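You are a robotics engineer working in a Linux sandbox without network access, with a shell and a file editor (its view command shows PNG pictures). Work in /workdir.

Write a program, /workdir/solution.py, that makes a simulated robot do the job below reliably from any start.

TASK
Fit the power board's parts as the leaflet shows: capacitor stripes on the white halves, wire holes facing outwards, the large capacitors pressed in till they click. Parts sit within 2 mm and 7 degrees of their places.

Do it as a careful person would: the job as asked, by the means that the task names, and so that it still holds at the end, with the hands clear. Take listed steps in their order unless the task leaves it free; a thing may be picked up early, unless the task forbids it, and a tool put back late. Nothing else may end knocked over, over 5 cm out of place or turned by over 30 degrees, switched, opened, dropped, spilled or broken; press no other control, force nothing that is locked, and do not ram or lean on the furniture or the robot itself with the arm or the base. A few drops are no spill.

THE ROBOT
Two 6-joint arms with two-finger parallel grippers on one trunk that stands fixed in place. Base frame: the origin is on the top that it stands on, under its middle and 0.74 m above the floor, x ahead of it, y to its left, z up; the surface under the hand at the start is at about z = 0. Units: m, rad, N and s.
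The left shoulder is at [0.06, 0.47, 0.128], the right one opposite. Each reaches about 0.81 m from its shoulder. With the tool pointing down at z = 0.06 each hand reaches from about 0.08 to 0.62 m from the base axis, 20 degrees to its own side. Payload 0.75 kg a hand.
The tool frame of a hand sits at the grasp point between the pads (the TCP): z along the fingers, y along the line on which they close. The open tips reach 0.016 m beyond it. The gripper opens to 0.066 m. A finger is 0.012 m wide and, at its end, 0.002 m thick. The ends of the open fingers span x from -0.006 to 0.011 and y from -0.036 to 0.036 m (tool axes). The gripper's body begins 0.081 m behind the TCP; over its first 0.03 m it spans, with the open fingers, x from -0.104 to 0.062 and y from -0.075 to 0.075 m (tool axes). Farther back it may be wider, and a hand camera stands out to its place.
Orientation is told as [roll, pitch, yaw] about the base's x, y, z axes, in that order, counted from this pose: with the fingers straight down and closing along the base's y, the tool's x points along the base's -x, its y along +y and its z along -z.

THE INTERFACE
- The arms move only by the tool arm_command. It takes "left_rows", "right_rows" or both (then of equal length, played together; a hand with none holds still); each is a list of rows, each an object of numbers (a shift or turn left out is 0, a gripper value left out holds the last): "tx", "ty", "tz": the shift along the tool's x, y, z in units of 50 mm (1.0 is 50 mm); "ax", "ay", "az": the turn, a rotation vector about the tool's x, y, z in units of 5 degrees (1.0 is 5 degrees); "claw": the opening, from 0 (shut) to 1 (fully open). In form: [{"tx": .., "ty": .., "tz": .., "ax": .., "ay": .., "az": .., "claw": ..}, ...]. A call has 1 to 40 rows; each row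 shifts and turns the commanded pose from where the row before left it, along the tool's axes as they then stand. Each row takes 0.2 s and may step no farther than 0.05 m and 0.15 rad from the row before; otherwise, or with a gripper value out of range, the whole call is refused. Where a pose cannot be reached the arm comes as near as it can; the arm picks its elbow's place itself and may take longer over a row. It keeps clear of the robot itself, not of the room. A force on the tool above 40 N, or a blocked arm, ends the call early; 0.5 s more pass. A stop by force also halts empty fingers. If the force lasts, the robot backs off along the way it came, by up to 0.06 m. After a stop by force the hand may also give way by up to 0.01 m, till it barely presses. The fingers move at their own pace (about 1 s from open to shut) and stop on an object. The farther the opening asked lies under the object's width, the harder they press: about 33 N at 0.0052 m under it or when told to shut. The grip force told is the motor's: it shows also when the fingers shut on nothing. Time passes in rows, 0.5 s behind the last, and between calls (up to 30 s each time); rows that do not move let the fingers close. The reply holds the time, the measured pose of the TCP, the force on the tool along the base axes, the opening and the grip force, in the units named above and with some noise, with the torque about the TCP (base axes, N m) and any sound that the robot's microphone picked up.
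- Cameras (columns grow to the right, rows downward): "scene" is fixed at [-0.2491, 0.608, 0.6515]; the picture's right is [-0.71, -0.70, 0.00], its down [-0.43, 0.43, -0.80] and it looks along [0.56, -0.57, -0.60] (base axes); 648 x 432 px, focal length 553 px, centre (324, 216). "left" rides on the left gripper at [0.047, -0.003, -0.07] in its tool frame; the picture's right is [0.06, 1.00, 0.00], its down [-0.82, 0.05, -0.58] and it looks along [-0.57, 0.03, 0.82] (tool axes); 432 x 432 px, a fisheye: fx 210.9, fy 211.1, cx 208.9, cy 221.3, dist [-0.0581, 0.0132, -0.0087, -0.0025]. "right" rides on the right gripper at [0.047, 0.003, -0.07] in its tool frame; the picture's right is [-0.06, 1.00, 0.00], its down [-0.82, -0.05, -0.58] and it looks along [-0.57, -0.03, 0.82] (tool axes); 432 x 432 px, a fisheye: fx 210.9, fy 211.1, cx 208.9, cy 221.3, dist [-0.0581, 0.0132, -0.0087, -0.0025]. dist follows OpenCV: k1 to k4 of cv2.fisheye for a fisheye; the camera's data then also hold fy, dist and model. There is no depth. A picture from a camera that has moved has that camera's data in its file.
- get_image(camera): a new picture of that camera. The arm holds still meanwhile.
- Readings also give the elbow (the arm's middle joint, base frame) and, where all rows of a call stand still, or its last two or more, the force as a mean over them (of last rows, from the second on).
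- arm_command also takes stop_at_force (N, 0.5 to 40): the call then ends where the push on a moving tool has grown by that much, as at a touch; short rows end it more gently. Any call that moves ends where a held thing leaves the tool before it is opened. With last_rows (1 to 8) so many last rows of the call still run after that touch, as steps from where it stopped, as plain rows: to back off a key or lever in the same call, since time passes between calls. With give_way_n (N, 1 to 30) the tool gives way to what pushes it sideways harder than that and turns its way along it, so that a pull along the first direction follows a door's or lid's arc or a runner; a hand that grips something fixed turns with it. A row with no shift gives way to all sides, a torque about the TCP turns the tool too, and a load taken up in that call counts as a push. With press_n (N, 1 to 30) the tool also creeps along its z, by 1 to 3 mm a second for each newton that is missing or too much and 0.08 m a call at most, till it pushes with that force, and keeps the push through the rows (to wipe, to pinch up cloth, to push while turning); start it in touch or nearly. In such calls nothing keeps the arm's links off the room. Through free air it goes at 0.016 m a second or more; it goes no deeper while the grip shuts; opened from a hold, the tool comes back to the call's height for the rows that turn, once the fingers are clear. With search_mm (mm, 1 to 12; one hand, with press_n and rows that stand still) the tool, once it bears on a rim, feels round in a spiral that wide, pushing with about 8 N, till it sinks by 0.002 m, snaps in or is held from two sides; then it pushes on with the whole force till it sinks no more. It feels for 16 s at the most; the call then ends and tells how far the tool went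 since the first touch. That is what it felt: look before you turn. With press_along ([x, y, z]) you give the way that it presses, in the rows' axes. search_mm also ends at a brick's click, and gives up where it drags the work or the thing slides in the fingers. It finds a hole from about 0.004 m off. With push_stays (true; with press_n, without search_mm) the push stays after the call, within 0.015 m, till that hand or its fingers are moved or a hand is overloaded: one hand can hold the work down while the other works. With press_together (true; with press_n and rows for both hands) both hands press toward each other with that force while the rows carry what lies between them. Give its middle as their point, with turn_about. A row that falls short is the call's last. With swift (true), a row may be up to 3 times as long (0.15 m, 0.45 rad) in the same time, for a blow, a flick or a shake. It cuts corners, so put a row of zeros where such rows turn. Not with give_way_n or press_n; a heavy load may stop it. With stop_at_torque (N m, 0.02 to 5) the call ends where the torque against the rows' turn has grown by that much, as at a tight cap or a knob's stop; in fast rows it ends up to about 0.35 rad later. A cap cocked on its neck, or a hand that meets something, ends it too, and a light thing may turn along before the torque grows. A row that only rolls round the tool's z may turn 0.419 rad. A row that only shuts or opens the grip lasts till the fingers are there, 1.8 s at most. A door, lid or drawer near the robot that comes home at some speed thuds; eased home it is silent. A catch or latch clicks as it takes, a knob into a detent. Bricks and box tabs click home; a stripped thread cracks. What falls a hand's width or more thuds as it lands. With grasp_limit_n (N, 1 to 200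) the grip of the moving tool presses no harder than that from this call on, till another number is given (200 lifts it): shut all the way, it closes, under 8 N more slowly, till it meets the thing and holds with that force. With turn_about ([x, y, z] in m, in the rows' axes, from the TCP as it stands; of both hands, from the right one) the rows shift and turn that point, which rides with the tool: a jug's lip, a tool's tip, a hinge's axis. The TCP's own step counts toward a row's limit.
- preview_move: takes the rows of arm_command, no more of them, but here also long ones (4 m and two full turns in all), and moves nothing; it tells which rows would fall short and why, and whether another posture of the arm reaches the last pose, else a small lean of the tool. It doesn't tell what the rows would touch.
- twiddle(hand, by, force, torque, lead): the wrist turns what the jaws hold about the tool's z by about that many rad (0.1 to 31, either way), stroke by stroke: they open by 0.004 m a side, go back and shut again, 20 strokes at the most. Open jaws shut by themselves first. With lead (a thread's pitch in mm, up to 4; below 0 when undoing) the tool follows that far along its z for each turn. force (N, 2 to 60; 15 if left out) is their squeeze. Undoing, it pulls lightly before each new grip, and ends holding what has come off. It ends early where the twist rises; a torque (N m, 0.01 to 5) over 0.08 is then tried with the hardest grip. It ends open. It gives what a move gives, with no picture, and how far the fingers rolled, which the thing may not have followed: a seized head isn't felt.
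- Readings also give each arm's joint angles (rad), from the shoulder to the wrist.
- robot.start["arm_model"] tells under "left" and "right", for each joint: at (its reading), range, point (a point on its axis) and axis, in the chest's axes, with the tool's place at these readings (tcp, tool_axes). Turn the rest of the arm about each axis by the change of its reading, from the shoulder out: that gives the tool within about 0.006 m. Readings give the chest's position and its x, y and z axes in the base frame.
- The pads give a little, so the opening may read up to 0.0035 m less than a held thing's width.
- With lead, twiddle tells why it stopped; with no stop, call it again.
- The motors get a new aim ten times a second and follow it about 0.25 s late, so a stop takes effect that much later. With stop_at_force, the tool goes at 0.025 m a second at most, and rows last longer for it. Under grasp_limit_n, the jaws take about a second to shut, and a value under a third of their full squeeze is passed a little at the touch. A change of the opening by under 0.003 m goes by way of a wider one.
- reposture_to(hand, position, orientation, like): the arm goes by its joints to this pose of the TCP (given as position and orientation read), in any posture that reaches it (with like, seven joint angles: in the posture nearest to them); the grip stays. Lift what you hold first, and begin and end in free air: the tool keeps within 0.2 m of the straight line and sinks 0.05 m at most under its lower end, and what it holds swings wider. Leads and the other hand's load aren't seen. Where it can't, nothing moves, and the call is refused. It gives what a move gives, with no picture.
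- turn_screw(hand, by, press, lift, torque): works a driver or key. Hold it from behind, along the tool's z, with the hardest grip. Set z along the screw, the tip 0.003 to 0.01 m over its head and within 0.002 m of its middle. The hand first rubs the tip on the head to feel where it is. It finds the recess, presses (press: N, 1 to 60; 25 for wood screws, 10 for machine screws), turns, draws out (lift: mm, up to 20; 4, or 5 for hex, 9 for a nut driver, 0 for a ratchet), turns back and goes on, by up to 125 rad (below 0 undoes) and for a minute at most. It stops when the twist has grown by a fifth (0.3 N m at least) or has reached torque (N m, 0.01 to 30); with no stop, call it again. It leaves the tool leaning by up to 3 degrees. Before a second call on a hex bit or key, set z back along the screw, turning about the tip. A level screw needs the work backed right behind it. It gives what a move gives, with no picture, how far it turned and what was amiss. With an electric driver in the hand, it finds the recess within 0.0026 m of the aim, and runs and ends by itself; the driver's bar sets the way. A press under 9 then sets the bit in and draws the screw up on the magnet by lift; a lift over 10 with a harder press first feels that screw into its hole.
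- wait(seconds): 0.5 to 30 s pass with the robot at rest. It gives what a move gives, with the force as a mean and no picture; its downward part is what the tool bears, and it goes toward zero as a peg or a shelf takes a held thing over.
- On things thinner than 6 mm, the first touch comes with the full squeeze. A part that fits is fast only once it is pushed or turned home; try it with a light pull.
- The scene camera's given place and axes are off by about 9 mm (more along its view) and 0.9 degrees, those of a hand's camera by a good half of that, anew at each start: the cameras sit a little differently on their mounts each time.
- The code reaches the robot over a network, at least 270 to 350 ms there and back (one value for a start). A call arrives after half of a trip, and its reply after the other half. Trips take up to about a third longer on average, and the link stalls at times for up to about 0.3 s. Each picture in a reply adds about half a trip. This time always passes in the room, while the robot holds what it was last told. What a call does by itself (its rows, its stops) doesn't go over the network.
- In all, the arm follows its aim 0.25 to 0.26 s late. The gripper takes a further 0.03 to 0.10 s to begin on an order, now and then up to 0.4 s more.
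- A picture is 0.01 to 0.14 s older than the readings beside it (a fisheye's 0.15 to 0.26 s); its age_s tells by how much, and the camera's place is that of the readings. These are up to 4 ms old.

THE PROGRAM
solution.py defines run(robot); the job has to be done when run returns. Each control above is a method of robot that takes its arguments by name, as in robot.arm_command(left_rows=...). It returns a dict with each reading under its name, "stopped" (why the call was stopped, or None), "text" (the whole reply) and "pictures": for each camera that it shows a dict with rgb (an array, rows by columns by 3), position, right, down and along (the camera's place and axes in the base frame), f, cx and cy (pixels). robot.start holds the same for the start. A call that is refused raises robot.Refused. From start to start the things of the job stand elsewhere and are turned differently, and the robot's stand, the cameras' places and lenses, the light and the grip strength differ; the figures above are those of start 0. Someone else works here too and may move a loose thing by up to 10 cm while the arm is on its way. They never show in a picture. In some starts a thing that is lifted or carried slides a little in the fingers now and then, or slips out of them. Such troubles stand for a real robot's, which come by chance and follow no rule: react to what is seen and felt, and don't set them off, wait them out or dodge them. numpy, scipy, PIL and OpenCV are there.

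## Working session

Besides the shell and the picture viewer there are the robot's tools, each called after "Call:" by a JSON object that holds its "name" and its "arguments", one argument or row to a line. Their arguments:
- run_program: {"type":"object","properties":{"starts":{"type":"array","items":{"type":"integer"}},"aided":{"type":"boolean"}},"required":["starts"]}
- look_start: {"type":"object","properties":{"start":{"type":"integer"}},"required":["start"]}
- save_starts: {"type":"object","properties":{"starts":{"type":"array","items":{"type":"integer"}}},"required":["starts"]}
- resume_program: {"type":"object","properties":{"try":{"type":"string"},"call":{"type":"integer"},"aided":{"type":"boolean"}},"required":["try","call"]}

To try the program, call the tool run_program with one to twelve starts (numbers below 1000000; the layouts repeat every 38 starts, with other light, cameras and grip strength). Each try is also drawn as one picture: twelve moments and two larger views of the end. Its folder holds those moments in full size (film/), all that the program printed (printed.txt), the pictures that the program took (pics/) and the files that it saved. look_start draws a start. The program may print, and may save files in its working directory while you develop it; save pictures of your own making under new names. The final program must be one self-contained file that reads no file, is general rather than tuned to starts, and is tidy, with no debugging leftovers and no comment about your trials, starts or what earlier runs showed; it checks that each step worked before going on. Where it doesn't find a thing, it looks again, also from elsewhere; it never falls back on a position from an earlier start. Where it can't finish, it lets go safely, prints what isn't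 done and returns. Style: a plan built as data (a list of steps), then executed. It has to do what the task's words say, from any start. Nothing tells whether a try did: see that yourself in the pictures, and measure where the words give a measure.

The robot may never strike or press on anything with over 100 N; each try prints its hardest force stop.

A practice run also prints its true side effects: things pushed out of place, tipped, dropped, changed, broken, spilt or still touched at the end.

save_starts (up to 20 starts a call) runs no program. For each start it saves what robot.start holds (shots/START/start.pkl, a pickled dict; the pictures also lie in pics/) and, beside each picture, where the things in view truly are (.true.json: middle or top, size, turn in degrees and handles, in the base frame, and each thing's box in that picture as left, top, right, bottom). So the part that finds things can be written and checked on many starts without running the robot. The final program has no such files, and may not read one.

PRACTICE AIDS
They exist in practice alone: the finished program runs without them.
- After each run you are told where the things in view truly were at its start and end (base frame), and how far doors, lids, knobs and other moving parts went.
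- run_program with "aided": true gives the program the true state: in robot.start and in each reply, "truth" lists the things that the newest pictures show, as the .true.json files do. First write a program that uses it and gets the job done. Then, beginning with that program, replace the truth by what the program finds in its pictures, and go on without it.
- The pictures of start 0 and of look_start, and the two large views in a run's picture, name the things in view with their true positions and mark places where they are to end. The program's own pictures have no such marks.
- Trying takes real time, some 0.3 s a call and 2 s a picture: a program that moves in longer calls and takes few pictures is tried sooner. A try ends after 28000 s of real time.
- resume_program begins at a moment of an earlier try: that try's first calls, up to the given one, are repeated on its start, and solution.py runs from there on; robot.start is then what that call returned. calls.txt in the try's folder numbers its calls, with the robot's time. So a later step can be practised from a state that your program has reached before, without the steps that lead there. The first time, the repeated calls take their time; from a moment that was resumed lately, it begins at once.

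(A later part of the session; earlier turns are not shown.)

```bash
cd /workdir; cat src/10_geometry.py src/15_solids.py src/20_view.py src/30_kinematics.py
```

```text
import itertools
import time
from dataclasses import dataclass, field
from functools import cached_property, lru_cache

import cv2
import numpy as np
from scipy.optimize import least_squares
from scipy.sparse import csr_array
from scipy.spatial import cKDTree

MM = 1e-3
DEG = np.pi / 180
UP = np.array([0.0, 0.0, 1.0])


# ---------------------------------------------------------------- geometry

def rx(a):
    c, s = np.cos(a), np.sin(a)
    return np.array([[1, 0, 0], [0, c, -s], [0, s, c]])


def ry(a):
    c, s = np.cos(a), np.sin(a)
    return np.array([[c, 0, s], [0, 1, 0], [-s, 0, c]])


def rz(a):
    c, s = np.cos(a), np.sin(a)
    return np.array([[c, -s, 0], [s, c, 0], [0, 0, 1]])


def turn(vector):
    """The rotation matrix of a rotation vector."""
    return cv2.Rodrigues(np.array(vector, float))[0]


def rotvec(R):
    """The rotation vector of a rotation matrix."""
    v = np.array([R[2, 1] - R[1, 2], R[0, 2] - R[2, 0], R[1, 0] - R[0, 1]]) / 2
    s, c = np.linalg.norm(v), (np.trace(R) - 1) / 2
    if s > 1e-6:
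        return v * (np.arctan2(s, c) / s)
    return v if c > 0 else cv2.Rodrigues(np.array(R, float))[0].ravel()


def pose(R=None, p=(0, 0, 0)):
    M = np.eye(4)
    if R is not None:
        M[:3, :3] = R
    M[:3, 3] = p
    return M


def shift(x=0.0, y=0.0, z=0.0):
    return pose(None, (x, y, z))


def inverse(M):
    return pose(M[:3, :3].T, -M[:3, :3].T @ M[:3, 3])


def from_twist(x):
    """The pose of six numbers: a rotation vector and a shift."""
    return pose(turn(x[:3]), x[3:6])


def to_twist(M):
    return np.concatenate([rotvec(M[:3, :3]), M[:3, 3]])


def moved(M, points):
    return np.asarray(points) @ M[:3, :3].T + M[:3, 3]


def unit(v):
    return v / np.maximum(np.linalg.norm(v, axis=-1, keepdims=True), 1e-12)


def blend(A, B, t):
    """The pose at the share t of the straight way from A to B."""
    R = A[:3, :3] @ turn(t * rotvec(A[:3, :3].T @ B[:3, :3]))
    return pose(R, A[:3, 3] * (1 - t) + B[:3, 3] * t)


def apart(A, B):
    """Distance and angle between two poses."""
    return np.linalg.norm(A[:3, 3] - B[:3, 3]), np.linalg.norm(rotvec(A[:3, :3].T @ B[:3, :3]))


DOWN = np.diag([-1.0, 1.0, -1.0])


def pointing(yaw=0.0, pitch=0.0, roll=0.0):
    """A tool orientation, counted from the fingers pointing straight down."""
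    return rz(yaw) @ ry(pitch) @ rx(roll) @ DOWN


# ---------------------------------------------------------------- solids

class Solids:
    """Convex bodies, each given by its corners and its faces' outward normals."""

    FAR = 0.06

    def __init__(self, corners=np.zeros((0, 16, 3)), normals=np.zeros((0, 10, 3))):
        self.corners, self.normals = corners, normals

    def __add__(self, other):
        return Solids(np.concatenate([self.corners, other.corners]), np.concatenate([self.normals, other.normals]))

    def __getitem__(self, index):
        return Solids(self.corners[index], self.normals[index])

    def at(self, M):
        return Solids(moved(M, self.corners), self.normals @ M[:3, :3].T)

    @cached_property
    def bounds(self):
        return self.corners.min(1), self.corners.max(1)

    @cached_property
    def offsets(self):
        return (self.normals @ self.corners.transpose(0, 2, 1)).max(2)

    def gap(self, other):
        """The least room between these bodies and those, never overrated; below 0 they overlap."""
        (low, high), (other_low, other_high) = self.bounds, other.bounds
        room = np.maximum(low[:, None] - other_high, other_low - high[:, None]).max(2)
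        i, j = np.nonzero(room < self.FAR)
        if not len(i):
            return self.FAR
        room = room[i, j]
        for a, m, b, n in ((self, i, other, j), (other, j, self, i)):
            beyond = (a.normals[m] @ b.corners[n].transpose(0, 2, 1)).min(2) - a.offsets[m]
            room = np.maximum(room, beyond.max(1))
        return min(room.min(), self.FAR)

    def in_cone(self, eye, along, slope):
        """Those of the bodies that may show in a cone of sight."""
        low, high = self.bounds
        way, radius = (low + high) / 2 - eye, np.linalg.norm(high - low, axis=1) / 2
        ahead = way @ along
        return self[np.linalg.norm(way - ahead[:, None] * along, axis=1) < ahead * slope + radius * np.hypot(1, slope)]

    def first_hit(self, eye, directions):
        """How far rays from the eye go till they meet a body."""
        first = np.full(len(directions), np.inf)
        for normals, offsets in zip(self.normals, self.offsets):
            slope = normals @ directions.T
            ahead = (offsets - normals @ eye)[:, None] / np.where(abs(slope) < 1e-9, 1e-9, slope)
            enter, leave = np.where(slope <= -1e-9, ahead, 0).max(0), np.where(slope > -1e-9, ahead, np.inf).min(0)
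            first = np.where(enter < leave, np.minimum(enter, first), first)
        return first


def prism(bottom, top):
    """The body between two polygons of four or eight corners (mm)."""
    bottom, top = np.array(bottom) * MM, np.array(top) * MM
    corners = np.vstack([bottom, top])
    sides = np.cross(np.roll(top, 1, 0) - bottom, np.roll(bottom, 1, 0) - top)
    ends = [np.cross(p[len(p) // 2] - p[0], p[-1] - p[1]) for p in (bottom, top)]
    normals = unit(np.vstack([sides, *ends]))
    on_faces = np.vstack([(bottom + top) / 2, bottom.mean(0), top.mean(0)])
    normals *= np.sign(((on_faces - corners.mean(0)) * normals).sum(1))[:, None]
    return Solids(np.resize(corners, (1, 16, 3)), np.resize(normals, (1, 10, 3)))


def rectangle(x, y, z):
    return [(x[0], y[0], z), (x[1], y[0], z), (x[1], y[1], z), (x[0], y[1], z)]


def box(x, y, z):
    """A box from its spans in mm."""
    return prism(rectangle(x, y, z[0]), rectangle(x, y, z[1]))


def column(radius, z):
    """An eight-sided body round a cylinder on the z axis (mm)."""
    angles = (np.arange(8) + 0.5) * np.pi / 4
    ring = np.c_[np.cos(angles), np.sin(angles), 0 * angles] * radius * 1.05
    return prism(ring + UP * z[0], ring + UP * z[1])


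def together(solids):
    return sum(solids, Solids())


# ---------------------------------------------------------------- pictures

class View:
    """A picture with its lens and its camera's pose."""

    WIDEST = 1.35
    CIRCLE = 205

    def __init__(self, data):
        self.rgb = np.asarray(data["rgb"], np.uint8)
        self.focal = np.array([data["f"], data.get("fy", data["f"])])
        self.centre = np.array([data["cx"], data["cy"]])
        self.dist = np.array(data["dist"]) if data.get("model") == "fisheye" else None
        u, _, v = np.linalg.svd(np.array([data["right"], data["down"], data["along"]]).T)
        self.told = pose(u @ v, data["position"])
        self.pose = self.told
        self.arm = None
        self.joints = None
        self.blockers = Solids()

    @cached_property
    def grey(self):
        """The colour of the bare table in this picture."""
        pixels = self.rgb[::5, ::5].reshape(-1, 3) + 1.0
        plain = (np.ptp(np.log(pixels), axis=1) < 0.15) & (pixels[:, 1] > 70)
        return np.median(pixels[plain], 0) if plain.sum() > 50 else np.full(3, 140.0)

    def _bent(self, t):
        u, k = t * t, self.dist
        return t * (1 + u * (k[0] + u * (k[1] + u * (k[2] + u * k[3]))))

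    def pixels(self, points, camera=None):
        camera = self.pose if camera is None else camera
        X = (points - camera[:3, 3]) @ camera[:3, :3]
        if self.dist is None:
            return X[..., :2] / np.maximum(X[..., 2:], 1e-6) * self.focal + self.centre
        r = np.maximum(np.hypot(X[..., 0], X[..., 1]), 1e-12)
        bent = self._bent(np.minimum(np.arctan2(r, X[..., 2]), self.WIDEST))
        return X[..., :2] * (bent / r)[..., None] * self.focal + self.centre

    def rays(self, uv, camera=None):
        camera = self.pose if camera is None else camera
        m = (np.asarray(uv, float) - self.centre) / self.focal
        r = np.maximum(np.hypot(m[..., 0], m[..., 1]), 1e-12)
        if self.dist is None:
            t = np.arctan(r)
        else:
            table = np.linspace(0, self.WIDEST, 400)
            t = np.interp(r, self._bent(table), table)
        local = np.concatenate([m * (np.sin(t) / r)[..., None], np.cos(t)[..., None]], -1)
        return local @ camera[:3, :3].T

    def shows(self, uv):
        """Whether these pixels lie in the picture and inside the lens' circle."""
        inside = ((uv > 2) & (uv < np.array(self.rgb.shape[1::-1]) - 3)).all(-1)
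        return inside if self.dist is None else inside & (np.linalg.norm(uv - self.centre, axis=-1) < self.CIRCLE)

    @cached_property
    def clear(self):
        """A picture that is 1 where the robot does not block the sight."""
        uv = np.stack(np.meshgrid(*(np.arange(0, n, 4) + 1.5 for n in self.rgb.shape[1::-1])), -1)
        free = np.isinf(self.blockers.first_hit(self.pose[:3, 3], self.rays(uv).reshape(-1, 3))).reshape(uv.shape[:2])
        return cv2.resize(cv2.erode((free & self.shows(uv)).astype(np.float32), np.ones((5, 5))), self.rgb.shape[1::-1])

    def worth(self, points):
        """How good this picture is for points on the table: best from near by and from above."""
        way = points - self.pose[:3, 3]
        squared = (way * way).sum(-1)
        return sample(self.clear, self.pixels(points)) * way[..., 2] ** 4 / squared ** 3 * (squared < 0.42 ** 2)

    def on_level(self, uv, height):
        """Where these pixels' rays meet a level plane."""
        d, eye = self.rays(uv), self.pose[:3, 3]
        return eye + d * ((height - eye[2]) / np.minimum(d[..., 2], -1e-3))[..., None]


def sample(image, uv):
    """The image's values at an array of pixel places."""
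    flat = np.asarray(uv, np.float32).reshape(-1, 2)
    n = len(flat)
    grid = np.zeros((max(1, -(-n // 1024)) * 1024, 2), np.float32)
    grid[:n] = flat
    values = cv2.remap(image, grid.reshape(-1, 1024, 2), None, cv2.INTER_LINEAR)
    return values.reshape((-1,) + image.shape[2:])[:n].reshape(uv.shape[:-1] + image.shape[2:])


# ---------------------------------------------------------------- kinematics

SIDE = {"left": 1.0, "right": -1.0}
ELBOW_OFFSET, UPPER_ARM, FOREARM, HAND = 0.05955, 0.3, 0.3, 0.19974
JOINT_LOW = np.array([-3.054, -1.815, 0.035, -3.054, -1.833, -3.054])
JOINT_HIGH = np.array([3.054, 1.222, 3.107, 3.054, 2.199, 3.054])
EASY_LOW = np.array([-1.5, -1.2, 0.42, -2.6, 0.25, -2.96])
EASY_HIGH = np.array([2.2, 1.17, 3.0, 2.6, 2.13, 2.96])

# A finger's cross sections from its tip back: z, span in x and span in y from its pad (mm).
FINGER = [(16, (0, 10), (0, 2)), (0, (-6, 12), (0.5, 7.5)), (-35, (-22, 17), (2, 20)),
          (-52, (-30, 30), (3, 25)), (-80, (-27, 27), (3, 25))]
PALM = (box((-34, 34), (-75, 75), (-112, -77)) + box((30, 62), (-15, 15), (-118, -64))
        + box((-112, -30), (-24, 24), (-142, -86)) + column(42, (-225, -110)))
FOREARM_BODY = column(36, (-35, 310))
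UPPER_ARM_BODY = box((-30, 30), (-35, 35), (0, 270)) + box((-30, 100), (-48, 48), (255, 335))
BASE_BODY = column(100, (-128, -112)) + column(68, (-112, 30)) + box((-200, -60), (-50, 50), (-128, -80))
FINGER_BODY = together(prism(rectangle(x0, y0, z0), rectangle(x1, y1, z1))
                       for (z0, x0, y0), (z1, x1, y1) in zip(FINGER, FINGER[1:]))
PAD = np.array([0.004, 0.0, 0.009])


@lru_cache(maxsize=256)
def fingers(opening):
    one = FINGER_BODY.at(shift(y=opening / 2))
    return one + one.at(np.diag([1.0, -1, 1, 1]))


@lru_cache(maxsize=256)
def hand(opening):
    return fingers(opening) + PALM


class Kinematics:
    """One arm's joints and tool, as its motors tell them and as they truly lie."""

    SPREAD = np.repeat([0.02, 0.003, 0.04, 0.04, 0.012, 0.005, 0.004], 3)

    def __init__(self, side, start):
        self.side, self.sign = side, -SIDE[side]
        model = start["arm_model"][side]
        chest = np.array(start["chest position"])
        self.shoulder = chest + model["point"][1]
        self.base = BASE_BODY.at(shift(*self.shoulder))
        tool = self.nominal(np.array(model["at"])[[0, 1, 3, 4, 5, 6]])
        self.told_mount = inverse(tool) @ View(start["pictures"][side]).told
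        self.set_errors(np.zeros(len(self.SPREAD)))

    def set_errors(self, x):
        """Takes the errors of the stand (6), the joints (6), the camera's mount (6) and sag (3)."""
        self.errors = x
        self.stand = shift(*self.shoulder) @ from_twist(x[:6]) @ shift(*-self.shoulder)
        self.mount = self.told_mount @ from_twist(x[12:18])

    def chain(self, q):
        """The nominal poses of the tool, the forearm and the upper arm."""
        upper = rz(self.sign * q[0]) @ ry(q[1])
        elbow = self.shoulder + upper @ [ELBOW_OFFSET, 0, UPPER_ARM]
        fore = upper @ ry(q[2])
        wrist = elbow + fore[:, 2] * FOREARM
        R = fore @ rz(self.sign * q[3]) @ ry(q[4]) @ rz(self.sign * q[5])
        return pose(R, wrist + R[:, 2] * HAND), pose(fore, elbow), pose(upper, self.shoulder)

    def nominal(self, q):
        return self.chain(q)[0]

    def nominal_joints(self, tool):
        """The joints for a nominal tool pose, or None beyond the arm's length."""
        w = tool[:3, 3] - tool[:3, 2] * HAND - self.shoulder
        upper, bend = np.hypot(ELBOW_OFFSET, UPPER_ARM), np.arctan2(ELBOW_OFFSET, UPPER_ARM)
        c = (w @ w - upper ** 2 - FOREARM ** 2) / (2 * upper * FOREARM)
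        if abs(c) > 1:
            return None
        waist, elbow = np.arctan2(w[1], w[0]), np.arccos(c)
        lift = np.arctan2(np.hypot(w[0], w[1]), w[2])
        lift -= np.arctan2(FOREARM * np.sin(elbow), upper + FOREARM * c)
        X = (rz(waist) @ ry(lift + elbow)).T @ tool[:3, :3]
        return np.array([self.sign * waist, lift - bend, elbow + bend,
                         self.sign * np.arctan2(X[1, 2], X[0, 2]),
                         np.arccos(np.clip(X[2, 2], -1, 1)),
                         self.sign * np.arctan2(X[2, 1], -X[2, 0])])

    @staticmethod
    def load(q):
        """The moments of the arm's weight on the shoulder, the elbow and the wrist, roughly."""
        fore = q[1] + q[2]
        wrist = np.sin(fore) * np.cos(q[4]) + np.cos(fore) * np.sin(q[4]) * np.cos(q[3])
        return np.array([np.sin(q[1] + 0.2) + 0.6 * np.sin(fore), np.sin(fore), wrist])

    def joint_errors(self, q):
        """How far the links lie from the motors' angles."""
        errors = self.errors[6:12].copy()
        errors[[1, 2, 4]] += self.errors[18:21] * self.load(q)
        return errors

    def tool(self, q):
        return self.stand @ self.nominal(q + self.joint_errors(q))

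    def camera(self, q):
        return self.tool(q) @ self.mount

    def joints(self, tool):
        """The motors' angles that bring the tool truly to this pose, or None."""
        q = self.nominal_joints(inverse(self.stand) @ tool)
        if q is None:
            return None
        q = q - self.joint_errors(q - self.errors[6:12])
        q[5] = (q[5] + np.pi) % (2 * np.pi) - np.pi
        return q

    def reach(self, tool):
        """Like joints, but only well within the joints' ranges and clear of straight postures."""
        q = self.joints(tool)
        return q if q is not None and np.all(q > EASY_LOW) and np.all(q < EASY_HIGH) else None

    def bodies(self, q, carried):
        """What the tool carries, with the forearm, and apart from them the upper arm."""
        tool, fore, upper = (self.stand @ M for M in self.chain(q + self.joint_errors(q)))
        return carried.at(tool) + FOREARM_BODY.at(fore), UPPER_ARM_BODY.at(upper)
```

```bash
cd /workdir; cat src/35_arm.py src/37_travel.py src/60_cell.py
```

```text
# ---------------------------------------------------------------- motion

FULL_OPENING = 0.066
ROW_SHIFT, ROW_TURN = 0.048, 0.145
STILL = {"tx": 0.0}


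class Arm(Kinematics):
    """Drives one arm. The aims lead the motors by as much as friction and weight hold them back."""

    FRICTION = np.array([0.002, 0.012, 0.008, 0.0035, 0.003, 0.003])
    SCATTER = np.array([0.0017, 0.003, 0.003, 0.0025, 0.0025, 0.0025])
    SAG = np.array([0.010, 0.0, 0.0])

    def __init__(self, side, robot):
        super().__init__(side, robot.start)
        self.robot = robot
        self.bias = np.zeros(6)
        self.read(robot.start)
        self.aim = self.at.copy()
        self.take_aim()

    def read(self, reply):
        roll, pitch, yaw = reply[self.side + "_orientation"]
        self.at = self.nominal_joints(pose(pointing(yaw, pitch, roll), reply[self.side + "_position"]))
        self.opening = reply[self.side + "_grip_width"]
        self.reply = reply

    def take_aim(self):
        """Sets the aim to where the arm is, so that later rows count from a known pose."""
        told = {key: self.reply[f"{self.side}_{key}"] for key in ("position", "orientation")}
        try:
            reply = self.robot.reposture_to(hand=self.side, like=self.reply[self.side + "_joint angles"], **told)
        except self.robot.Refused:
            return
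        self.aim = self.at.copy()
        self.read(reply)

    def here(self):
        return self.tool(self.at)

    def look(self):
        view = View(self.robot.get_image(camera=self.side)["pictures"][self.side])
        self.at = self.nominal_joints(view.told @ inverse(self.told_mount))
        view.arm, view.joints, view.opening = self, self.at, self.opening
        view.pose = self.camera(self.at)
        return view

    def rows(self, aims):
        """The rows that take the aim through these joint angles."""
        rows, before = [], self.nominal(self.aim)
        for q in aims:
            goal = self.nominal(q)
            distance, angle = apart(before, goal)
            count = int(max(distance / ROW_SHIFT, angle / ROW_TURN)) + 1
            for after in [blend(before, goal, (i + 1) / count) for i in range(count)]:
                step = to_twist(inverse(before) @ after) / np.repeat([5 * DEG, 0.05], 3)
                rows.append(dict(zip(("ax", "ay", "az", "tx", "ty", "tz"), step.tolist())))
                before = after
            self.aim = q
        return rows

    def send(self, rows, **options):
        for i in range(0, len(rows), 40):
            self.read(self.robot.arm_command(**{self.side + "_rows": rows[i:i + 40]}, **options))
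            reply = self.reply
            if reply["stopped"] or "press_n" in options:
                self.take_aim()
                break
        return reply

    def follow(self, path, opening=None, rest=0, free=True, **options):
        """Moves the motors along a path of joint angles. A joint that is not to move keeps its aim."""
        aims, aim, before, asked = [], self.aim, self.at, np.zeros(6, bool)
        for q in path:
            moving = abs(q - before) > 0.0005
            lead = self.bias + self.FRICTION * np.sign(q - before)
            lead[[1, 2, 4]] -= self.SAG * self.load(q)
            aim, before = np.where(moving, q + lead, aim), np.where(moving, q, before)
            aims.append(aim)
            asked |= moving
        rows = self.rows(aims) + [STILL] * rest
        if opening is not None:
            rows[0]["claw"] = min(opening / FULL_OPENING, 1.0)
        reply = self.send(rows, **options)
        if free and not reply["stopped"]:
            self.bias = np.clip(self.bias + 0.5 * asked * (before - self.at), -0.025, 0.025)
        return reply

    def grip(self, opening, **options):
        return self.send([{"claw": min(opening / FULL_OPENING, 1.0)}], **options)

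    def correction(self, goal, tip, tolerance, loose=()):
        """The miss of a frame that rides on the tool, in tolerances, and the joint steps that mend it best.

        Every joint that moves adds scatter, so as few move as need be. Loose joints are left to a later move.
        """
        def miss(q):
            now = self.tool(q) @ tip
            return np.r_[rotvec(goal[:3, :3] @ now[:3, :3].T), goal[:3, 3] - now[:3, 3]] / tolerance

        error = miss(self.at)
        J = np.stack([(error - miss(self.at + d)) / 1e-5 for d in np.eye(6) * 1e-5], 1)
        options = []
        for chosen in itertools.product((False, True), repeat=6):
            used = np.array(chosen)
            if used[list(loose)].all():
                step = np.zeros(6)
                step[used] = np.linalg.lstsq(J[:, used], error, rcond=None)[0]
                left = np.linalg.norm(error - J @ step)
                step[list(loose)], used[list(loose)] = 0, False
                options.append((np.hypot(left, np.linalg.norm((J * self.SCATTER)[:, used])), step))
        return options[0][0], min(options[1:], key=lambda option: option[0])[1]

    def settle(self, goal, tolerance, tip=np.eye(4), loose=(), tries=5):
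        """Brings the tool, or a frame that rides on it, to a pose near by. Tells whether it got there."""
        for _ in range(tries):
            miss, step = self.correction(goal, tip, tolerance, loose)
            if miss < 1:
                return True
            self.follow([self.at + step], rest=1)
        return self.correction(goal, tip, tolerance, loose)[0] < 1

    def joint_line(self, start, goal, pace=0.88):
        """Joint angles from start to goal, a row apart."""
        tools = [self.nominal(start + (goal - start) * t) for t in np.linspace(0, 1, 9)]
        steps = np.array([apart(a, b) for a, b in zip(tools, tools[1:])]) / [ROW_SHIFT, ROW_TURN]
        count = int(8 * steps.max() / pace) + 1
        return [start + (goal - start) * (i + 1) / count for i in range(count)]

    def straight_line(self, start, goal, step=0.02):
        """Joint angles that carry the tool straight from one pose to another."""
        distance, angle = apart(start, goal)
        count = int(max(distance / step, angle / 0.12)) + 1
        return [self.joints(blend(start, goal, (i + 1) / count)) for i in range(count)]


def within(degrees, sideways, height):
    """A tolerance for Arm.settle, from degrees and millimetres."""
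    return np.array([degrees * DEG] * 3 + [sideways * MM] * 2 + [height * MM])


# ---------------------------------------------------------------- ways through the room

TABLE = box((-1500, 1500), (-1500, 1500), (-300, 0))
POST = column(52, (0, 85)) + prism(rectangle((-30, 30), (-30, 30), 60), rectangle((-190, -110), (-40, 40), 560))
ROOMY = 0.02


def clearance(arm, q, carried, obstacles):
    """The room that an arm in this posture has to the obstacles and to itself."""
    front, upper = arm.bodies(q, carried)
    return min(front.gap(obstacles), front[:-1].gap(upper + arm.base))


def is_clear(arm, stops, carried, obstacles):
    """Whether the way through these postures keeps its distance, which may shrink towards its ends."""
    way = [stops[0]] + [q for a, b in zip(stops, stops[1:]) for q in arm.joint_line(a, b, 0.4)]
    first, last = (clearance(arm, q, carried, obstacles) - MM for q in (way[0], way[-1]))
    order = np.random.default_rng(0).permutation(len(way))
    return all(clearance(arm, way[i], carried, obstacles)
               > min(ROOMY, first + 0.003 * i, last + 0.003 * (len(way) - 1 - i)) for i in order)


def ways_out(arm, q):
    """Postures that lie above or behind a posture."""
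    tool = arm.tool(q)
    poses = [shift(z=up) @ tool for up in (0.04, 0.09, 0.16)] + [tool @ shift(z=-back) for back in (0.05, 0.12)]
    raised = [q - [0, lift, 0, 0, 0, 0] for lift in (0.15, 0.35) if q[1] - lift > EASY_LOW[1]]
    return [p for p in map(arm.reach, poses) if p is not None] + raised


def find_way(arm, goal, carried, obstacles):
    """A clear way from the arm's posture to another, as postures a row apart, or None."""
    def length(stops):
        return sum(np.linalg.norm((b - a) * [2, 2, 1.5, 0.8, 1, 0.8]) + 0.03 for a, b in zip(stops, stops[1:]))

    outs = [[]] + [[q] for q in ways_out(arm, arm.at)]
    ins = [[]] + [[q] for q in ways_out(arm, goal)]
    options = sorted(([arm.at, *a, *b, goal] for a in outs for b in ins), key=length)
    rng = np.random.default_rng(0)
    detours = []
    for stops in options * 4:
        middle = (arm.at + goal) / 2 + rng.normal(size=6) * [0.3, 0.25, 0.25, 0.3, 0.3, 0.8] - [0, 0.3, 0, 0, 0, 0]
        half = len(stops) // 2
        detours.append([*stops[:half], np.clip(middle, EASY_LOW, EASY_HIGH), *stops[half:]])
    for stops in options + sorted(detours, key=length):
        if is_clear(arm, stops, carried, obstacles):
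            return [q for a, b in zip(stops, stops[1:]) for q in arm.joint_line(a, b)]
    return None



# ---------------------------------------------------------------- the two arms in the room

class Trouble(Exception):
    """A step did not work out."""


def leaning(tilt, azimuth):
    """The turn that tips the upright by tilt towards an azimuth."""
    return rz(azimuth) @ ry(tilt) @ rz(-azimuth)


def effort(a, b):
    """How long the way between two postures is, roughly in seconds."""
    return np.linalg.norm((b - a) * [2, 2, 1.5, 0.8, 1, 0.8])


SIGHT = ry(-10 * DEG) @ UP
LOOKS = [(tilt, leaning(tilt * DEG, azimuth * DEG) @ pointing(yaw * DEG))
         for tilt in (0, 15, 30, 45) for azimuth in range(0, 360 if tilt else 1, 45) for yaw in range(0, 360, 45)]
UNSEEN = (prism(rectangle((430, 800), (-800, 300), 0), rectangle((625, 800), (-800, 300), 270))
          + box((-100, 900), (-500, 600), (0, 55)))


class Cell:
    """Both arms, and what is known of the things around them."""

    def __init__(self, robot):
        self.robot = robot
        self.arms = [Arm(side, robot) for side in SIDE]
        self.fixtures = UNSEEN
        self.parts = []

    def other(self, arm):
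        return self.arms[1 - self.arms.index(arm)]

    def scenery(self, without=None):
        loose = [part.solids() for part in self.parts if part is not without and part.holder is None]
        return TABLE + POST + self.fixtures + together(loose)

    def carried(self, arm, opening=0.0):
        held = [part.kind.solids.at(part.pose) for part in self.parts if part.holder is arm]
        return hand(round(max(opening, arm.opening), 3)) + together(held)

    def body(self, arm):
        return together(arm.bodies(arm.at, self.carried(arm))) + arm.base

    def travel(self, arm, goal, opening=None, rest=0):
        """Takes an arm to a posture by a clear way. The other one makes room if it has to."""
        other, carried = self.other(arm), self.carried(arm, opening or 0.0)
        way = None
        if clearance(arm, goal, carried, self.body(other)) > 0.002:
            way = find_way(arm, goal, carried, self.scenery() + self.body(other))
        if way is None and effort(other.at, self.parking(other)) > 0.2 and effort(goal, self.parking(arm)) > 0.2:
            self.park(other)
            way = find_way(arm, goal, carried, self.scenery() + self.body(other))
        if way is None:
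            raise Trouble(f"no clear way for the {arm.side} arm")
        stopped = arm.follow(way, opening, rest)["stopped"]
        if stopped:
            raise Trouble(f"the {arm.side} arm was stopped on its way: {stopped}")

    @staticmethod
    def parking(arm):
        return arm.joints(pose(pointing(), (0.27, 0.37 * SIDE[arm.side], 0.2)))

    def park(self, arm):
        if effort(arm.at, self.parking(arm)) > 0.2:
            self.travel(arm, self.parking(arm))

    def viewpoints(self, arm, target, distance, shun=()):
        """Free postures that show a point to an arm's camera from above, but unlike the shunned views."""
        options, before = [], [unit(target - view.pose[:3, 3]) for view in shun]
        for tilt, R in LOOKS:
            sight = R @ SIGHT
            q = arm.reach(pose(R, target - sight * distance - R @ arm.mount[:3, 3]))
            if q is not None:
                alike = sum(max(0.0, 45 - np.arccos(min(sight @ d, 1.0)) / DEG) for d in before)
                options.append((effort(arm.at, q) + 3 * np.arccos(-sight[2]) ** 2 + 0.02 * tilt + 0.15 * alike, q))
        scenery, carried = self.scenery(), self.carried(arm, FULL_OPENING)
        for _, q in sorted(options, key=lambda option: option[0]):
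            if clearance(arm, q, carried, scenery) > 0.012:
                yield q

    def look_at(self, arm, target, distance, shun=()):
        """A picture of a point from about that far, taken with the fingers wide open, or None."""
        for farther in (1, 1.3):
            for q in self.viewpoints(arm, np.array(target), distance * farther, shun):
                self.travel(arm, q, FULL_OPENING, rest=2)
                return arm.look()
        return None

    def nearest_arm(self, point):
        return min(self.arms, key=lambda arm: np.linalg.norm(arm.shoulder - point))
```

```bash
cd /workdir; cat src/40_board.py src/45_models.py src/46_kinds.py
```

```text
# ---------------------------------------------------------------- the board

BOARD_TOP = 0.022

# Each part's pins, in mm from its middle, in its own axes.
PINS = {
    "film capacitor": [(-11.1, 0), (11.1, 0)],
    "buzzer": [(-3.8, 0), (3.8, 0)],
    "screw terminal": [(-7.62, 0), (0, 0), (7.62, 0)],
    "choke": [(-5, 0), (5, 0)],
    "small capacitor": [(-3.75, 0), (3.75, 0)],
    "power relay": [(-3.78, 11), (3.78, 11), (0, -11)],
    "transformer": [(-12.5, -10), (-12.5, 10), (12.5, -5), (12.5, 5)],
    "heat sink": [(-13.4, 0), (-5.45, -4), (0, -4), (5.45, -4), (13.4, 0)],
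    "large capacitor": [(-5, 0), (5, 0)],
}

# The leaflet, in its order: part, place on the board (mm) and turn (degrees). A capacitor's
# stripe is on its +x, a terminal's wire holes on its -y, a relay's bar on its +y.
LEAFLET = [
    ("film capacitor", -72, -14, 0),
    ("buzzer", 82, 0, 0),
    ("screw terminal", -80, -52, 0),
    ("screw terminal", -38, -52, 0),
    ("choke", -26, -4, 0),
    ("small capacitor", 12, 0, 90),
    ("small capacitor", 48, 0, -90),
    ("power relay", 2, -42, 0),
    ("power relay", 38, -42, 0),
    ("power relay", 74, -42, 0),
    ("transformer", -70, 32, 0),
    ("heat sink", 72, 42, 0),
    ("large capacitor", -16, 40, 0),
    ("large capacitor", 26, 40, 0),
]


def pin_points(name):
    return np.array([(x, y, 0) for x, y in PINS[name]]) * MM


def place_pose(x, y, degrees):
    return pose(rz(degrees * DEG), (x * MM, y * MM, 0))


HOLES = np.vstack([moved(place_pose(*place), pin_points(name)) for name, *place in LEAFLET])


def board_guesses(view):
    """Poses of green patches on the table that have about the board's size, the likeliest first."""
    step = 0.003
    xs, ys = np.arange(-0.05, 0.7, step), np.arange(-0.5, 0.5, step)
    grid = np.stack(np.broadcast_arrays(xs, ys[:, None], BOARD_TOP), -1)
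    red, green, blue = np.moveaxis(sample(view.rgb.astype(np.float32), view.pixels(grid)), -1, 0)
    mask = ((green > 1.2 * red + 5) & (green > 1.1 * blue + 5)).astype(np.uint8)
    mask = cv2.morphologyEx(cv2.morphologyEx(mask, cv2.MORPH_CLOSE, np.ones((3, 3))), cv2.MORPH_OPEN, np.ones((3, 3)))
    guesses = []
    for outline in cv2.findContours(mask, cv2.RETR_EXTERNAL, cv2.CHAIN_APPROX_SIMPLE)[0]:
        (x, y), (length, width), angle = cv2.minAreaRect(outline)
        if length < width:
            length, width, angle = width, length, angle + 90
        misfit = np.hypot(length * step - 0.2, width * step - 0.13)
        if misfit < 0.07:
            middle = (xs[0] + x * step, ys[0] + y * step, BOARD_TOP)
            guesses += [(misfit, pose(rz((angle % 180 - half) * DEG), middle)) for half in (180, 0)]
    return [M for _, M in sorted(guesses, key=lambda guess: guess[0])]


def hole_candidates(view, camera, scale, reach):
    """Pixels that look like ringed holes, for a camera's pose in the board's frame."""
    xs, ys = (np.arange(-r, r, 1 / scale) for r in reach)
    plane = np.stack([*np.meshgrid(xs, ys), np.zeros((len(ys), len(xs)))], -1) * MM
    flat = sample(view.rgb.astype(np.float32), view.pixels(plane, camera))
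    light = flat[..., 0] * 0.7 + flat[..., 1] * 0.3
    g = np.arange(-3 * scale, 3 * scale + 1) / scale
    r = np.hypot(*np.meshgrid(g, g))
    ring, core = np.exp(-((r - 1.9) / 0.6) ** 2), np.exp(-(r / 0.8) ** 2)
    score = cv2.filter2D(light, -1, ring / ring.sum() - core / core.sum())
    score /= cv2.GaussianBlur(light, (0, 0), 2 * scale) + 20
    peak = (score == cv2.dilate(score, np.ones((4 * scale + 1,) * 2))) & (score > 0.05)
    i, j = np.nonzero(peak[1:-1, 1:-1])
    best = np.argsort(-score[i + 1, j + 1])[:150]
    i, j = i[best] + 1, j[best] + 1

    def between(before, after):
        return (before - after) / np.minimum(before - 2 * score[i, j] + after, -1e-9) / 2 / scale

    x = xs[j] + between(score[i, j - 1], score[i, j + 1])
    y = ys[i] + between(score[i - 1, j], score[i + 1, j])
    return np.c_[x, y, 0 * x] * MM


def fit_camera(view, camera, points, uv):
    """The camera's pose that shows these points at these pixels, and the fit's information."""
    for _ in range(6):
        now = view.pixels(points, camera)
        J = np.stack([(view.pixels(points, camera @ from_twist(d)) - now).ravel() / 1e-6
                      for d in np.eye(6) * 1e-6], 1)
        miss = np.linalg.norm(uv - now, axis=1)
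        weight = np.repeat(1 / (1 + (miss / max(0.25, 2 * np.median(miss))) ** 2), 2)
        information = J.T @ (J * weight[:, None]) + np.eye(6)
        camera = camera @ from_twist(np.linalg.solve(information, J.T @ (weight * (uv - now).ravel())))
    return camera, information / 0.15 ** 2


def match_holes(view, camera, found, guess, tolerances):
    """Pairs holes with candidates ever more tightly. Gives the camera, information and count."""
    uv, information, count = view.pixels(found, camera), None, 0
    for tolerance in tolerances:
        distance, index = cKDTree(found).query(guess)
        paired = distance < tolerance * MM
        count = paired.sum()
        if count < 7:
            return camera, None, 0
        camera, information = fit_camera(view, camera, HOLES[paired], uv[index[paired]])
        d = view.rays(uv, camera)
        found, guess = camera[:3, 3] - d * (camera[2, 3] / d[:, 2:]), HOLES
    return camera, information, count


def register_board(view, camera, doubt):
    """The camera's pose in the board's frame, from a guess that is off by up to doubt (m)."""
    if doubt > 0.002:
        found = hole_candidates(view, camera, 2, np.array([100, 65]) + doubt / MM)
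        if len(found) < 7:
            return camera, None, 0
        tree, options = cKDTree(found), []
        wide = doubt > 0.015
        for angle in np.arange(-12, 13, 2) * DEG if wide else (-2 * DEG, 0, 2 * DEG):
            for size in (0.88, 0.92, 0.96, 1, 1.04, 1.08, 1.13) if wide else (0.96, 1, 1.04):
                pattern = size * HOLES @ rz(angle).T
                moves = (found[:, None] - pattern).reshape(-1, 3)
                moves = moves[np.linalg.norm(moves, axis=1) < doubt]
                if len(moves):
                    votes = cKDTree(moves).query_ball_point(moves, 0.0025, return_length=True)
                    guess = pattern + moves[votes.argmax()]
                    options.append((np.exp(-(tree.query(guess)[0] / 0.0025) ** 2).sum(), guess))
        options.sort(key=lambda option: -option[0])
        tried = [match_holes(view, camera, found, guess, (3.5, 3, 2.5, 2, 1.2, 0.8))
                 for _, guess in options[:6]]
        camera, information, count = max(tried, key=lambda t: t[2], default=(camera, None, 0))
        if not count:
            return camera, None, 0
    found = hole_candidates(view, camera, 3, (95, 60))
    return match_holes(view, camera, found, HOLES, (2, 1, 0.7))


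class Calibration:
    """Finds the board's pose and both arms' errors from the hand cameras' views of the board."""

    UNSTEADY = np.diag(np.repeat([0.001, 0.0002], 3) ** 2)

    def __init__(self, arms, board):
        self.arms, self.board, self.sightings = arms, board, []

    def add(self, view, doubt, least=14):
        camera, information, count = register_board(view, inverse(self.board) @ view.pose, doubt)
        if count < least:
            return False
        root = np.linalg.cholesky(np.linalg.inv(np.linalg.inv(information) + self.UNSTEADY)).T
        self.sightings.append((view.arm, view.joints, inverse(camera), root))
        self.solve()
        return True

    def solve(self):
        def misses(x):
            self._set(x)
            back = inverse(self.board)
            seen = [root @ to_twist(from_board @ back @ arm.camera(q))
                    for arm, q, from_board, root in self.sightings]
            return np.concatenate(seen + [arm.errors / arm.SPREAD for arm in self.arms])

        yaw = rotvec(self.board[:3, :3])[2]
        x = np.concatenate([[*self.board[:2, 3], yaw]] + [arm.errors for arm in self.arms])
        self.fit = least_squares(misses, x, loss="soft_l1", f_scale=2.5, x_scale=0.01, max_nfev=12, ftol=1e-4)
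        self._set(self.fit.x)

    def _set(self, x):
        self.board = pose(rz(x[2]), (x[0], x[1], BOARD_TOP))
        for arm, errors in zip(self.arms, np.split(x[3:], len(self.arms))):
            arm.set_errors(errors.copy())



# ---------------------------------------------------------------- what the parts look like

PIN_LENGTH = 6.0
AXES = np.eye(3)
ROUND = np.array([rz(a) for a in np.arange(24) * 15 * DEG])
CUBE = np.array([R for R in (AXES[list(order)] * signs for order in itertools.permutations(range(3))
                             for signs in itertools.product((1, -1), repeat=3)) if np.linalg.det(R) > 0])
FOLD, CONTOUR, MARK, PIN = range(4)

# Each colour beside the table's grey: mean and scatter of log brightness, log red/green and
# log blue/green, and how much it tells when it is found.
COLOURS = {
    "yellow": ((0.0, 0.14, -0.8), (0.6, 0.12, 0.35), 1.0),
    "sky": ((-0.25, -0.42, 0.22), (0.55, 0.22, 0.12), 1.0),
    "blue": ((-0.45, -0.35, 0.42), (0.55, 0.24, 0.2), 1.0),
    "purple": ((-0.45, 0.38, 0.68), (0.55, 0.25, 0.35), 1.0),
    "copper": ((-0.9, 0.58, -0.55), (0.65, 0.28, 0.33), 1.0),
    "black": ((-1.6, 0.04, 0.0), (0.72, 0.2, 0.14), 0.7),
    "cream": ((0.3, 0.035, -0.075), (0.6, 0.07, 0.06), 0.3),
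    "label": ((0.4, 0.02, -0.01), (0.35, 0.1, 0.1), 0.3),
    "pale": ((0.1, 0.02, -0.02), (0.45, 0.12, 0.12), 0.4),
    "silver": ((-0.1, 0.0, 0.0), (0.5, 0.1, 0.1), 0.4),
    "bright": ((0.55, 0.03, -0.06), (0.26, 0.08, 0.08), 0.0),
    "pink": ((0.15, 0.23, 0.0), (0.5, 0.075, 0.07), 0.0),
    "steel blue": ((0.05, -0.14, 0.12), (0.5, 0.055, 0.06), 0.0),
    "socket": ((-0.4, -0.03, 0.02), (1.1, 0.17, 0.11), 1.0),
}


def spread_over(low, high, spacing):
    """The middles of about equal pieces of a span."""
    count = max(1, round((high - low) / spacing))
    return low + (np.arange(count) + 0.5) * (high - low) / count


class Model:
    """A thing's edges and coloured surfaces, put together in mm from boxes, drums, marks and pins."""

    def __init__(self, spacing=3.0):
        self.spacing = spacing
        self.boxes, self.drums, self.lines, self.spots = [], [], [], []

    def line(self, points, directions, lengths, normals, sort):
        """Adds edge points between faces with these two normals."""
        rows = np.zeros((len(points), 14))
        rows[:, :3], rows[:, 3:6], rows[:, 6:9], rows[:, 9:12] = points, directions, *normals
        rows[:, 12], rows[:, 13] = lengths, sort
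        self.lines.append(rows)

    def edge(self, start, end, normals, sort=MARK):
        start, end = np.array(start, float), np.array(end, float)
        length = np.linalg.norm(end - start)
        shares = spread_over(0, length, self.spacing / (1 + (sort == PIN))) / length
        self.line(start + shares[:, None] * (end - start), unit(end - start), length / len(shares), normals, sort)

    def circle(self, radius, z, facing, x=0.0, rim=False):
        angles = spread_over(0, 2 * np.pi, min(self.spacing / radius, 0.8))
        out = np.c_[np.cos(angles), np.sin(angles), 0 * angles]
        normals = facing * UP, out if rim else facing * UP
        self.line(out * radius + (x, 0, z), np.cross(UP, out), 2 * np.pi * radius / len(out), normals, FOLD if rim else MARK)

    def surface(self, points, normals, area, colour):
        self.spots += [[*p, *n, area / len(points), colour] for p, n in zip(*np.broadcast_arrays(points, normals))]

    def paint(self, covered, colour):
        for spot in self.spots:
            if covered(np.array(spot[:3]), np.array(spot[3:6])):
                spot[7] = colour

    def box(self, x, y, z, colour):
        spans = np.array([x, y, z], float)
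        self.boxes.append(spans)
        for a, b, c in ((0, 1, 2), (1, 2, 0), (2, 0, 1)):
            for i, j in itertools.product((0, 1), repeat=2):
                corner = AXES[a] * spans[a, i] + AXES[b] * spans[b, j]
                self.edge(*(corner + AXES[c] * end for end in spans[c]), (AXES[a] * (2 * i - 1), AXES[b] * (2 * j - 1)), FOLD)
            grid = [AXES[b] * u + AXES[c] * v for u in spread_over(*spans[b], self.spacing)
                    for v in spread_over(*spans[c], self.spacing)]
            for i in (0, 1):
                area = np.ptp(spans[b]) * np.ptp(spans[c])
                self.surface(np.array(grid) + AXES[a] * spans[a, i], AXES[a] * (2 * i - 1), area, colour)
        return self

    def drum(self, radius, z, colour):
        self.drums.append((radius, *z))
        out = ROUND[:, :, 0]
        for height in spread_over(*z, self.spacing):
            self.surface(out * radius + UP * height, out, 2 * np.pi * radius * np.ptp(z) / len(spread_over(*z, self.spacing)), colour)
        for height, facing in zip(z, (-1, 1)):
            self.circle(radius, height, facing, rim=True)
            self.surface(UP[None] * height, UP * facing, np.pi * 1.5 ** 2, colour)
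            for r in spread_over(1.5, radius, self.spacing):
                self.surface(out[::1 if r > 5 else 3] * r + UP * height, UP * facing, 2 * np.pi * r * self.spacing, colour)
        return self

    def patch(self, x, y, z, facing, colour):
        """A rectangular mark on a face: one of the three spans is a single number."""
        spans = np.array([np.broadcast_to(span, 2) for span in (x, y, z)], float)
        a = np.argmin(np.ptp(spans, axis=1))
        b, c, normal = (a + 1) % 3, (a + 2) % 3, AXES[a] * facing
        corners = [AXES[a] * spans[a, 0] + AXES[b] * spans[b, i] + AXES[c] * spans[c, j]
                   for i, j in ((0, 0), (1, 0), (1, 1), (0, 1))]
        for start, end in zip(corners, corners[1:] + corners[:1]):
            self.edge(start, end, (normal, normal))
        self.paint(lambda p, n: n @ normal > 0.9 and np.all((p > spans[:, 0] - 0.6) & (p < spans[:, 1] + 0.6)), None)
        grid = [AXES[a] * spans[a, 0] + AXES[b] * u + AXES[c] * v
                for u in spread_over(*spans[b], self.spacing) for v in spread_over(*spans[c], self.spacing)]
        self.surface(np.array(grid), normal, np.ptp(spans[b]) * np.ptp(spans[c]), colour)
        return self

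    def dot(self, radius, z, colour, x=0.0):
        """A round mark on a top face."""
        self.circle(radius, z, 1, x)
        self.paint(lambda p, n: n[2] > 0.9 and np.linalg.norm(p - (x, 0, z)) < radius + 0.4, colour)
        return self

    def stripe(self, radii, z, degrees, colour):
        """A stripe up a drum's +x side and over its shoulder."""
        for out in (rz(sign * degrees * DEG)[:, 0] for sign in (-1, 1)):
            self.edge(*(out * radii[1] + UP * height for height in z), (out, out))
            self.edge(*(out * radius + UP * z[1] for radius in radii), (UP, UP))
        self.paint(lambda p, n: p[2] > z[0] and p[0] > np.cos(degrees * DEG) * np.hypot(p[0], p[1]), colour)
        return self

    def pins(self, places):
        for x, y in places:
            self.edge((x, y, -0.5), (x, y, 0.5 - PIN_LENGTH), (0 * UP, 0 * UP), PIN)
        return self

    @cached_property
    def edges(self):
        """Points, directions, the two faces' normals, lengths and sorts, without buried points."""
        rows = np.vstack(self.lines)
        rows = rows[~self.covered(rows[:, :3] + 0.6 * (rows[:, 6:9] + rows[:, 9:12]), 0 * UP)].astype(np.float32)
        return rows[:, :3], rows[:, 3:6], rows[:, 6:9], rows[:, 9:12], rows[:, 12], rows[:, 13].astype(int)

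    @cached_property
    def faces(self):
        """The surfaces' points, normals, areas and colour numbers, without buried points."""
        rows = np.array([spot[:7] + [list(COLOURS).index(spot[7])] for spot in self.spots if spot[7]], np.float32)
        rows = rows[~self.covered(rows[:, :3] + 0.6 * rows[:, 3:6], 0 * UP)]
        return rows[:, :3], rows[:, 3:6], rows[:, 6], rows[:, 7].astype(int)

    def covered(self, points, ways):
        """Whether the ways that start at these points pass through the thing."""
        ways = np.where(abs(ways) < 1e-6, np.float32(1e-6), ways)
        hit = False
        for spans in self.boxes:
            near, far = ((spans[:, i].astype(np.float32) + inset - points) / ways for i, inset in ((0, 0.3), (1, -0.3)))
            low, high = np.minimum(near, far), np.maximum(near, far)
            enter = np.maximum(np.maximum(low[..., 0], low[..., 1]), np.maximum(low[..., 2], 0))
            hit = hit | (enter < np.minimum(np.minimum(high[..., 0], high[..., 1]), np.minimum(high[..., 2], 1)))
        (x, y, z), (u, v, w) = np.moveaxis(points, -1, 0), np.moveaxis(ways, -1, 0)
        for radius, bottom, top in self.drums:
            speed = u * u + v * v
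            nearest = -(x * u + y * v) / speed
            half = np.sqrt(np.maximum(nearest ** 2 - (x * x + y * y - (radius - 0.3) ** 2) / speed, 0))
            near, far = (bottom + 0.3 - z) / w, (top - 0.3 - z) / w
            enter = np.maximum(np.maximum(nearest - half, np.minimum(near, far)), 0)
            hit = hit | (enter < np.minimum(np.minimum(nearest + half, np.maximum(near, far)), 1))
        return hit

    def outline(self, eyes):
        """The edges as seen from these eyes (mm): points, directions, lengths, sorts, and which are in sight."""
        points, directions, first, second, lengths, sorts = self.edges
        grazing = np.linalg.norm(eyes, axis=1)[:, None] * np.where(sorts == MARK, 0.22, 0.06)
        first, second = (eyes @ n.T > (points * n).sum(1) + grazing for n in (first, second))
        points, directions, lengths = [np.broadcast_to(points, (len(eyes), *points.shape))], [directions], [lengths]
        facing, sorts = [first | second | (sorts == PIN)], [sorts + (first != second)]
        for radius, bottom, top in self.drums:
            heights = spread_over(bottom, top, self.spacing)
            half = np.arccos(np.minimum(radius / np.maximum(np.hypot(eyes[:, 0], eyes[:, 1]), 1e-6), 1))
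            angles = np.repeat(np.arctan2(eyes[:, 1], eyes[:, 0])[:, None] + half[:, None] * [-1, 1], len(heights), 1)
            ring = np.broadcast_arrays(radius * np.cos(angles), radius * np.sin(angles), np.tile(heights, 2))
            points.append(np.stack(ring, -1).astype(np.float32))
            directions.append(np.tile(UP, (2 * len(heights), 1)))
            lengths.append(np.full(2 * len(heights), (top - bottom) / len(heights)))
            facing.append(np.broadcast_to(half[:, None] > 0, angles.shape))
            sorts.append(np.full(angles.shape, CONTOUR))
        points = np.concatenate(points, 1)
        seen = np.concatenate(facing, 1) & ~self.covered(points, eyes[:, None] - points)
        return points, np.concatenate(directions), np.concatenate(lengths), np.concatenate(sorts, 1), seen


def capacitor(radius, height, colour):
    model = Model().drum(radius, (0, height), colour).stripe((0.72 * radius, radius), (3.5, height), 29, "pale")
    return model.dot(0.72 * radius, height, "silver")


def terminal():
    model = Model(2.5).box((-11.4, 11.4), (-5.8, 5.8), (0, 16.8), "sky")
    for x in (-7.62, 0, 7.62):
        model.dot(2.5, 16.8, None, x).patch((x - 2.1, x + 2.1), -5.8, (3.3, 9.7), -1, "socket")
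    return model


def heat_sink():
    model = Model(4).box((-17, 17), (-1.6, 1.6), (0, 37.6), "black").box((-8, 8), (-6.3, -1.6), (2.4, 22.4), "black")
    for x in (-16.8, -10.2, 10.2, 16.8):
        model.box((x - 0.6, x + 0.6), (-6.3, 6.3), (0, 37.6), "black")
    return model.patch((-2.2, 2.2), -6.3, (14.3, 18.7), -1, "silver")


def transformer():
    model = Model(4).box((-20.1, 20.1), (-17.1, 17.1), (0, 21.8), "blue").box((-13.4, 13.4), (-15, 15), (21.8, 27.9), "blue")
    return model.patch((-10.9, 10.9), (-12.4, 12.4), 27.9, 1, "label").patch((-19.3, -15), (-13.4, 13.4), 21.8, 1, "yellow")


MODELS = {
    "film capacitor": Model().box((-13, 13), (-5.3, 5.3), (0, 18.9), "yellow"),
    "buzzer": Model(2.5).drum(8.8, (0, 13.7), "black").dot(1.5, 13.7, "silver"),
    "screw terminal": terminal(),
    "choke": Model().drum(9.9, (0, 3), "black").drum(9.2, (3, 19), "copper").drum(9.9, (19, 21.9), "black"),
    "small capacitor": capacitor(7.9, 24.7, "purple"),
    "power relay": Model().box((-6.4, 6.4), (-14.5, 14.5), (0, 24.8), "cream").patch((-5.1, 5.1), (9, 12.6), 24.8, 1, "black"),
    "transformer": transformer(),
    "heat sink": heat_sink(),
    "large capacitor": capacitor(12.3, 39.7, "black"),
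}


class Kind:
    """One sort of part. Its frame lies in the middle of its underside, with the pins along -z."""

    def __init__(self, name):
        self.name, self.pins = name, pin_points(name)
        self.model = MODELS[name].pins(PINS[name])
        self.round = not self.model.boxes
        corners = np.array([[(-r, r), (-r, r), z] for r, *z in self.model.drums] + self.model.boxes)
        low, high = corners[..., 0].min(0), corners[..., 1].max(0)
        self.size, self.middle = (high - low) * MM, (high + low) / 2 * MM
        self.radius = np.linalg.norm(self.size) / 2
        spans = [(self.pins[:, i].min() / MM - 0.7, self.pins[:, i].max() / MM + 0.7) for i in (0, 1)]
        self.body = column(high[0], (0, high[2])) if self.round else box(*zip(low, high))
        self.solids = self.body + box(*spans, (-PIN_LENGTH, 0))

    def lowest(self, R):
        """How far the part reaches below its middle in each of these turns."""
        up = R[:, 2]
        reach = abs(up) @ self.size / 2
        if self.round:
            reach = np.hypot(up[:, 0], up[:, 1]) * self.size[0] / 2 + abs(up[:, 2]) * self.size[2] / 2
        return np.maximum(reach, (up @ (self.middle + UP * PIN_LENGTH * MM - self.pins).T).max(1))


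KINDS = {name: Kind(name) for name in MODELS}


class Part:
    """A part with its pose: in the room, or in the tool frame of the arm that holds it."""

    def __init__(self, kind, pose):
        self.kind, self.pose, self.holder, self.place = kind, pose, None, None

    @property
    def centre(self):
        return moved(self.pose, self.kind.middle)

    def solids(self):
        return self.kind.solids.at(self.pose)
```

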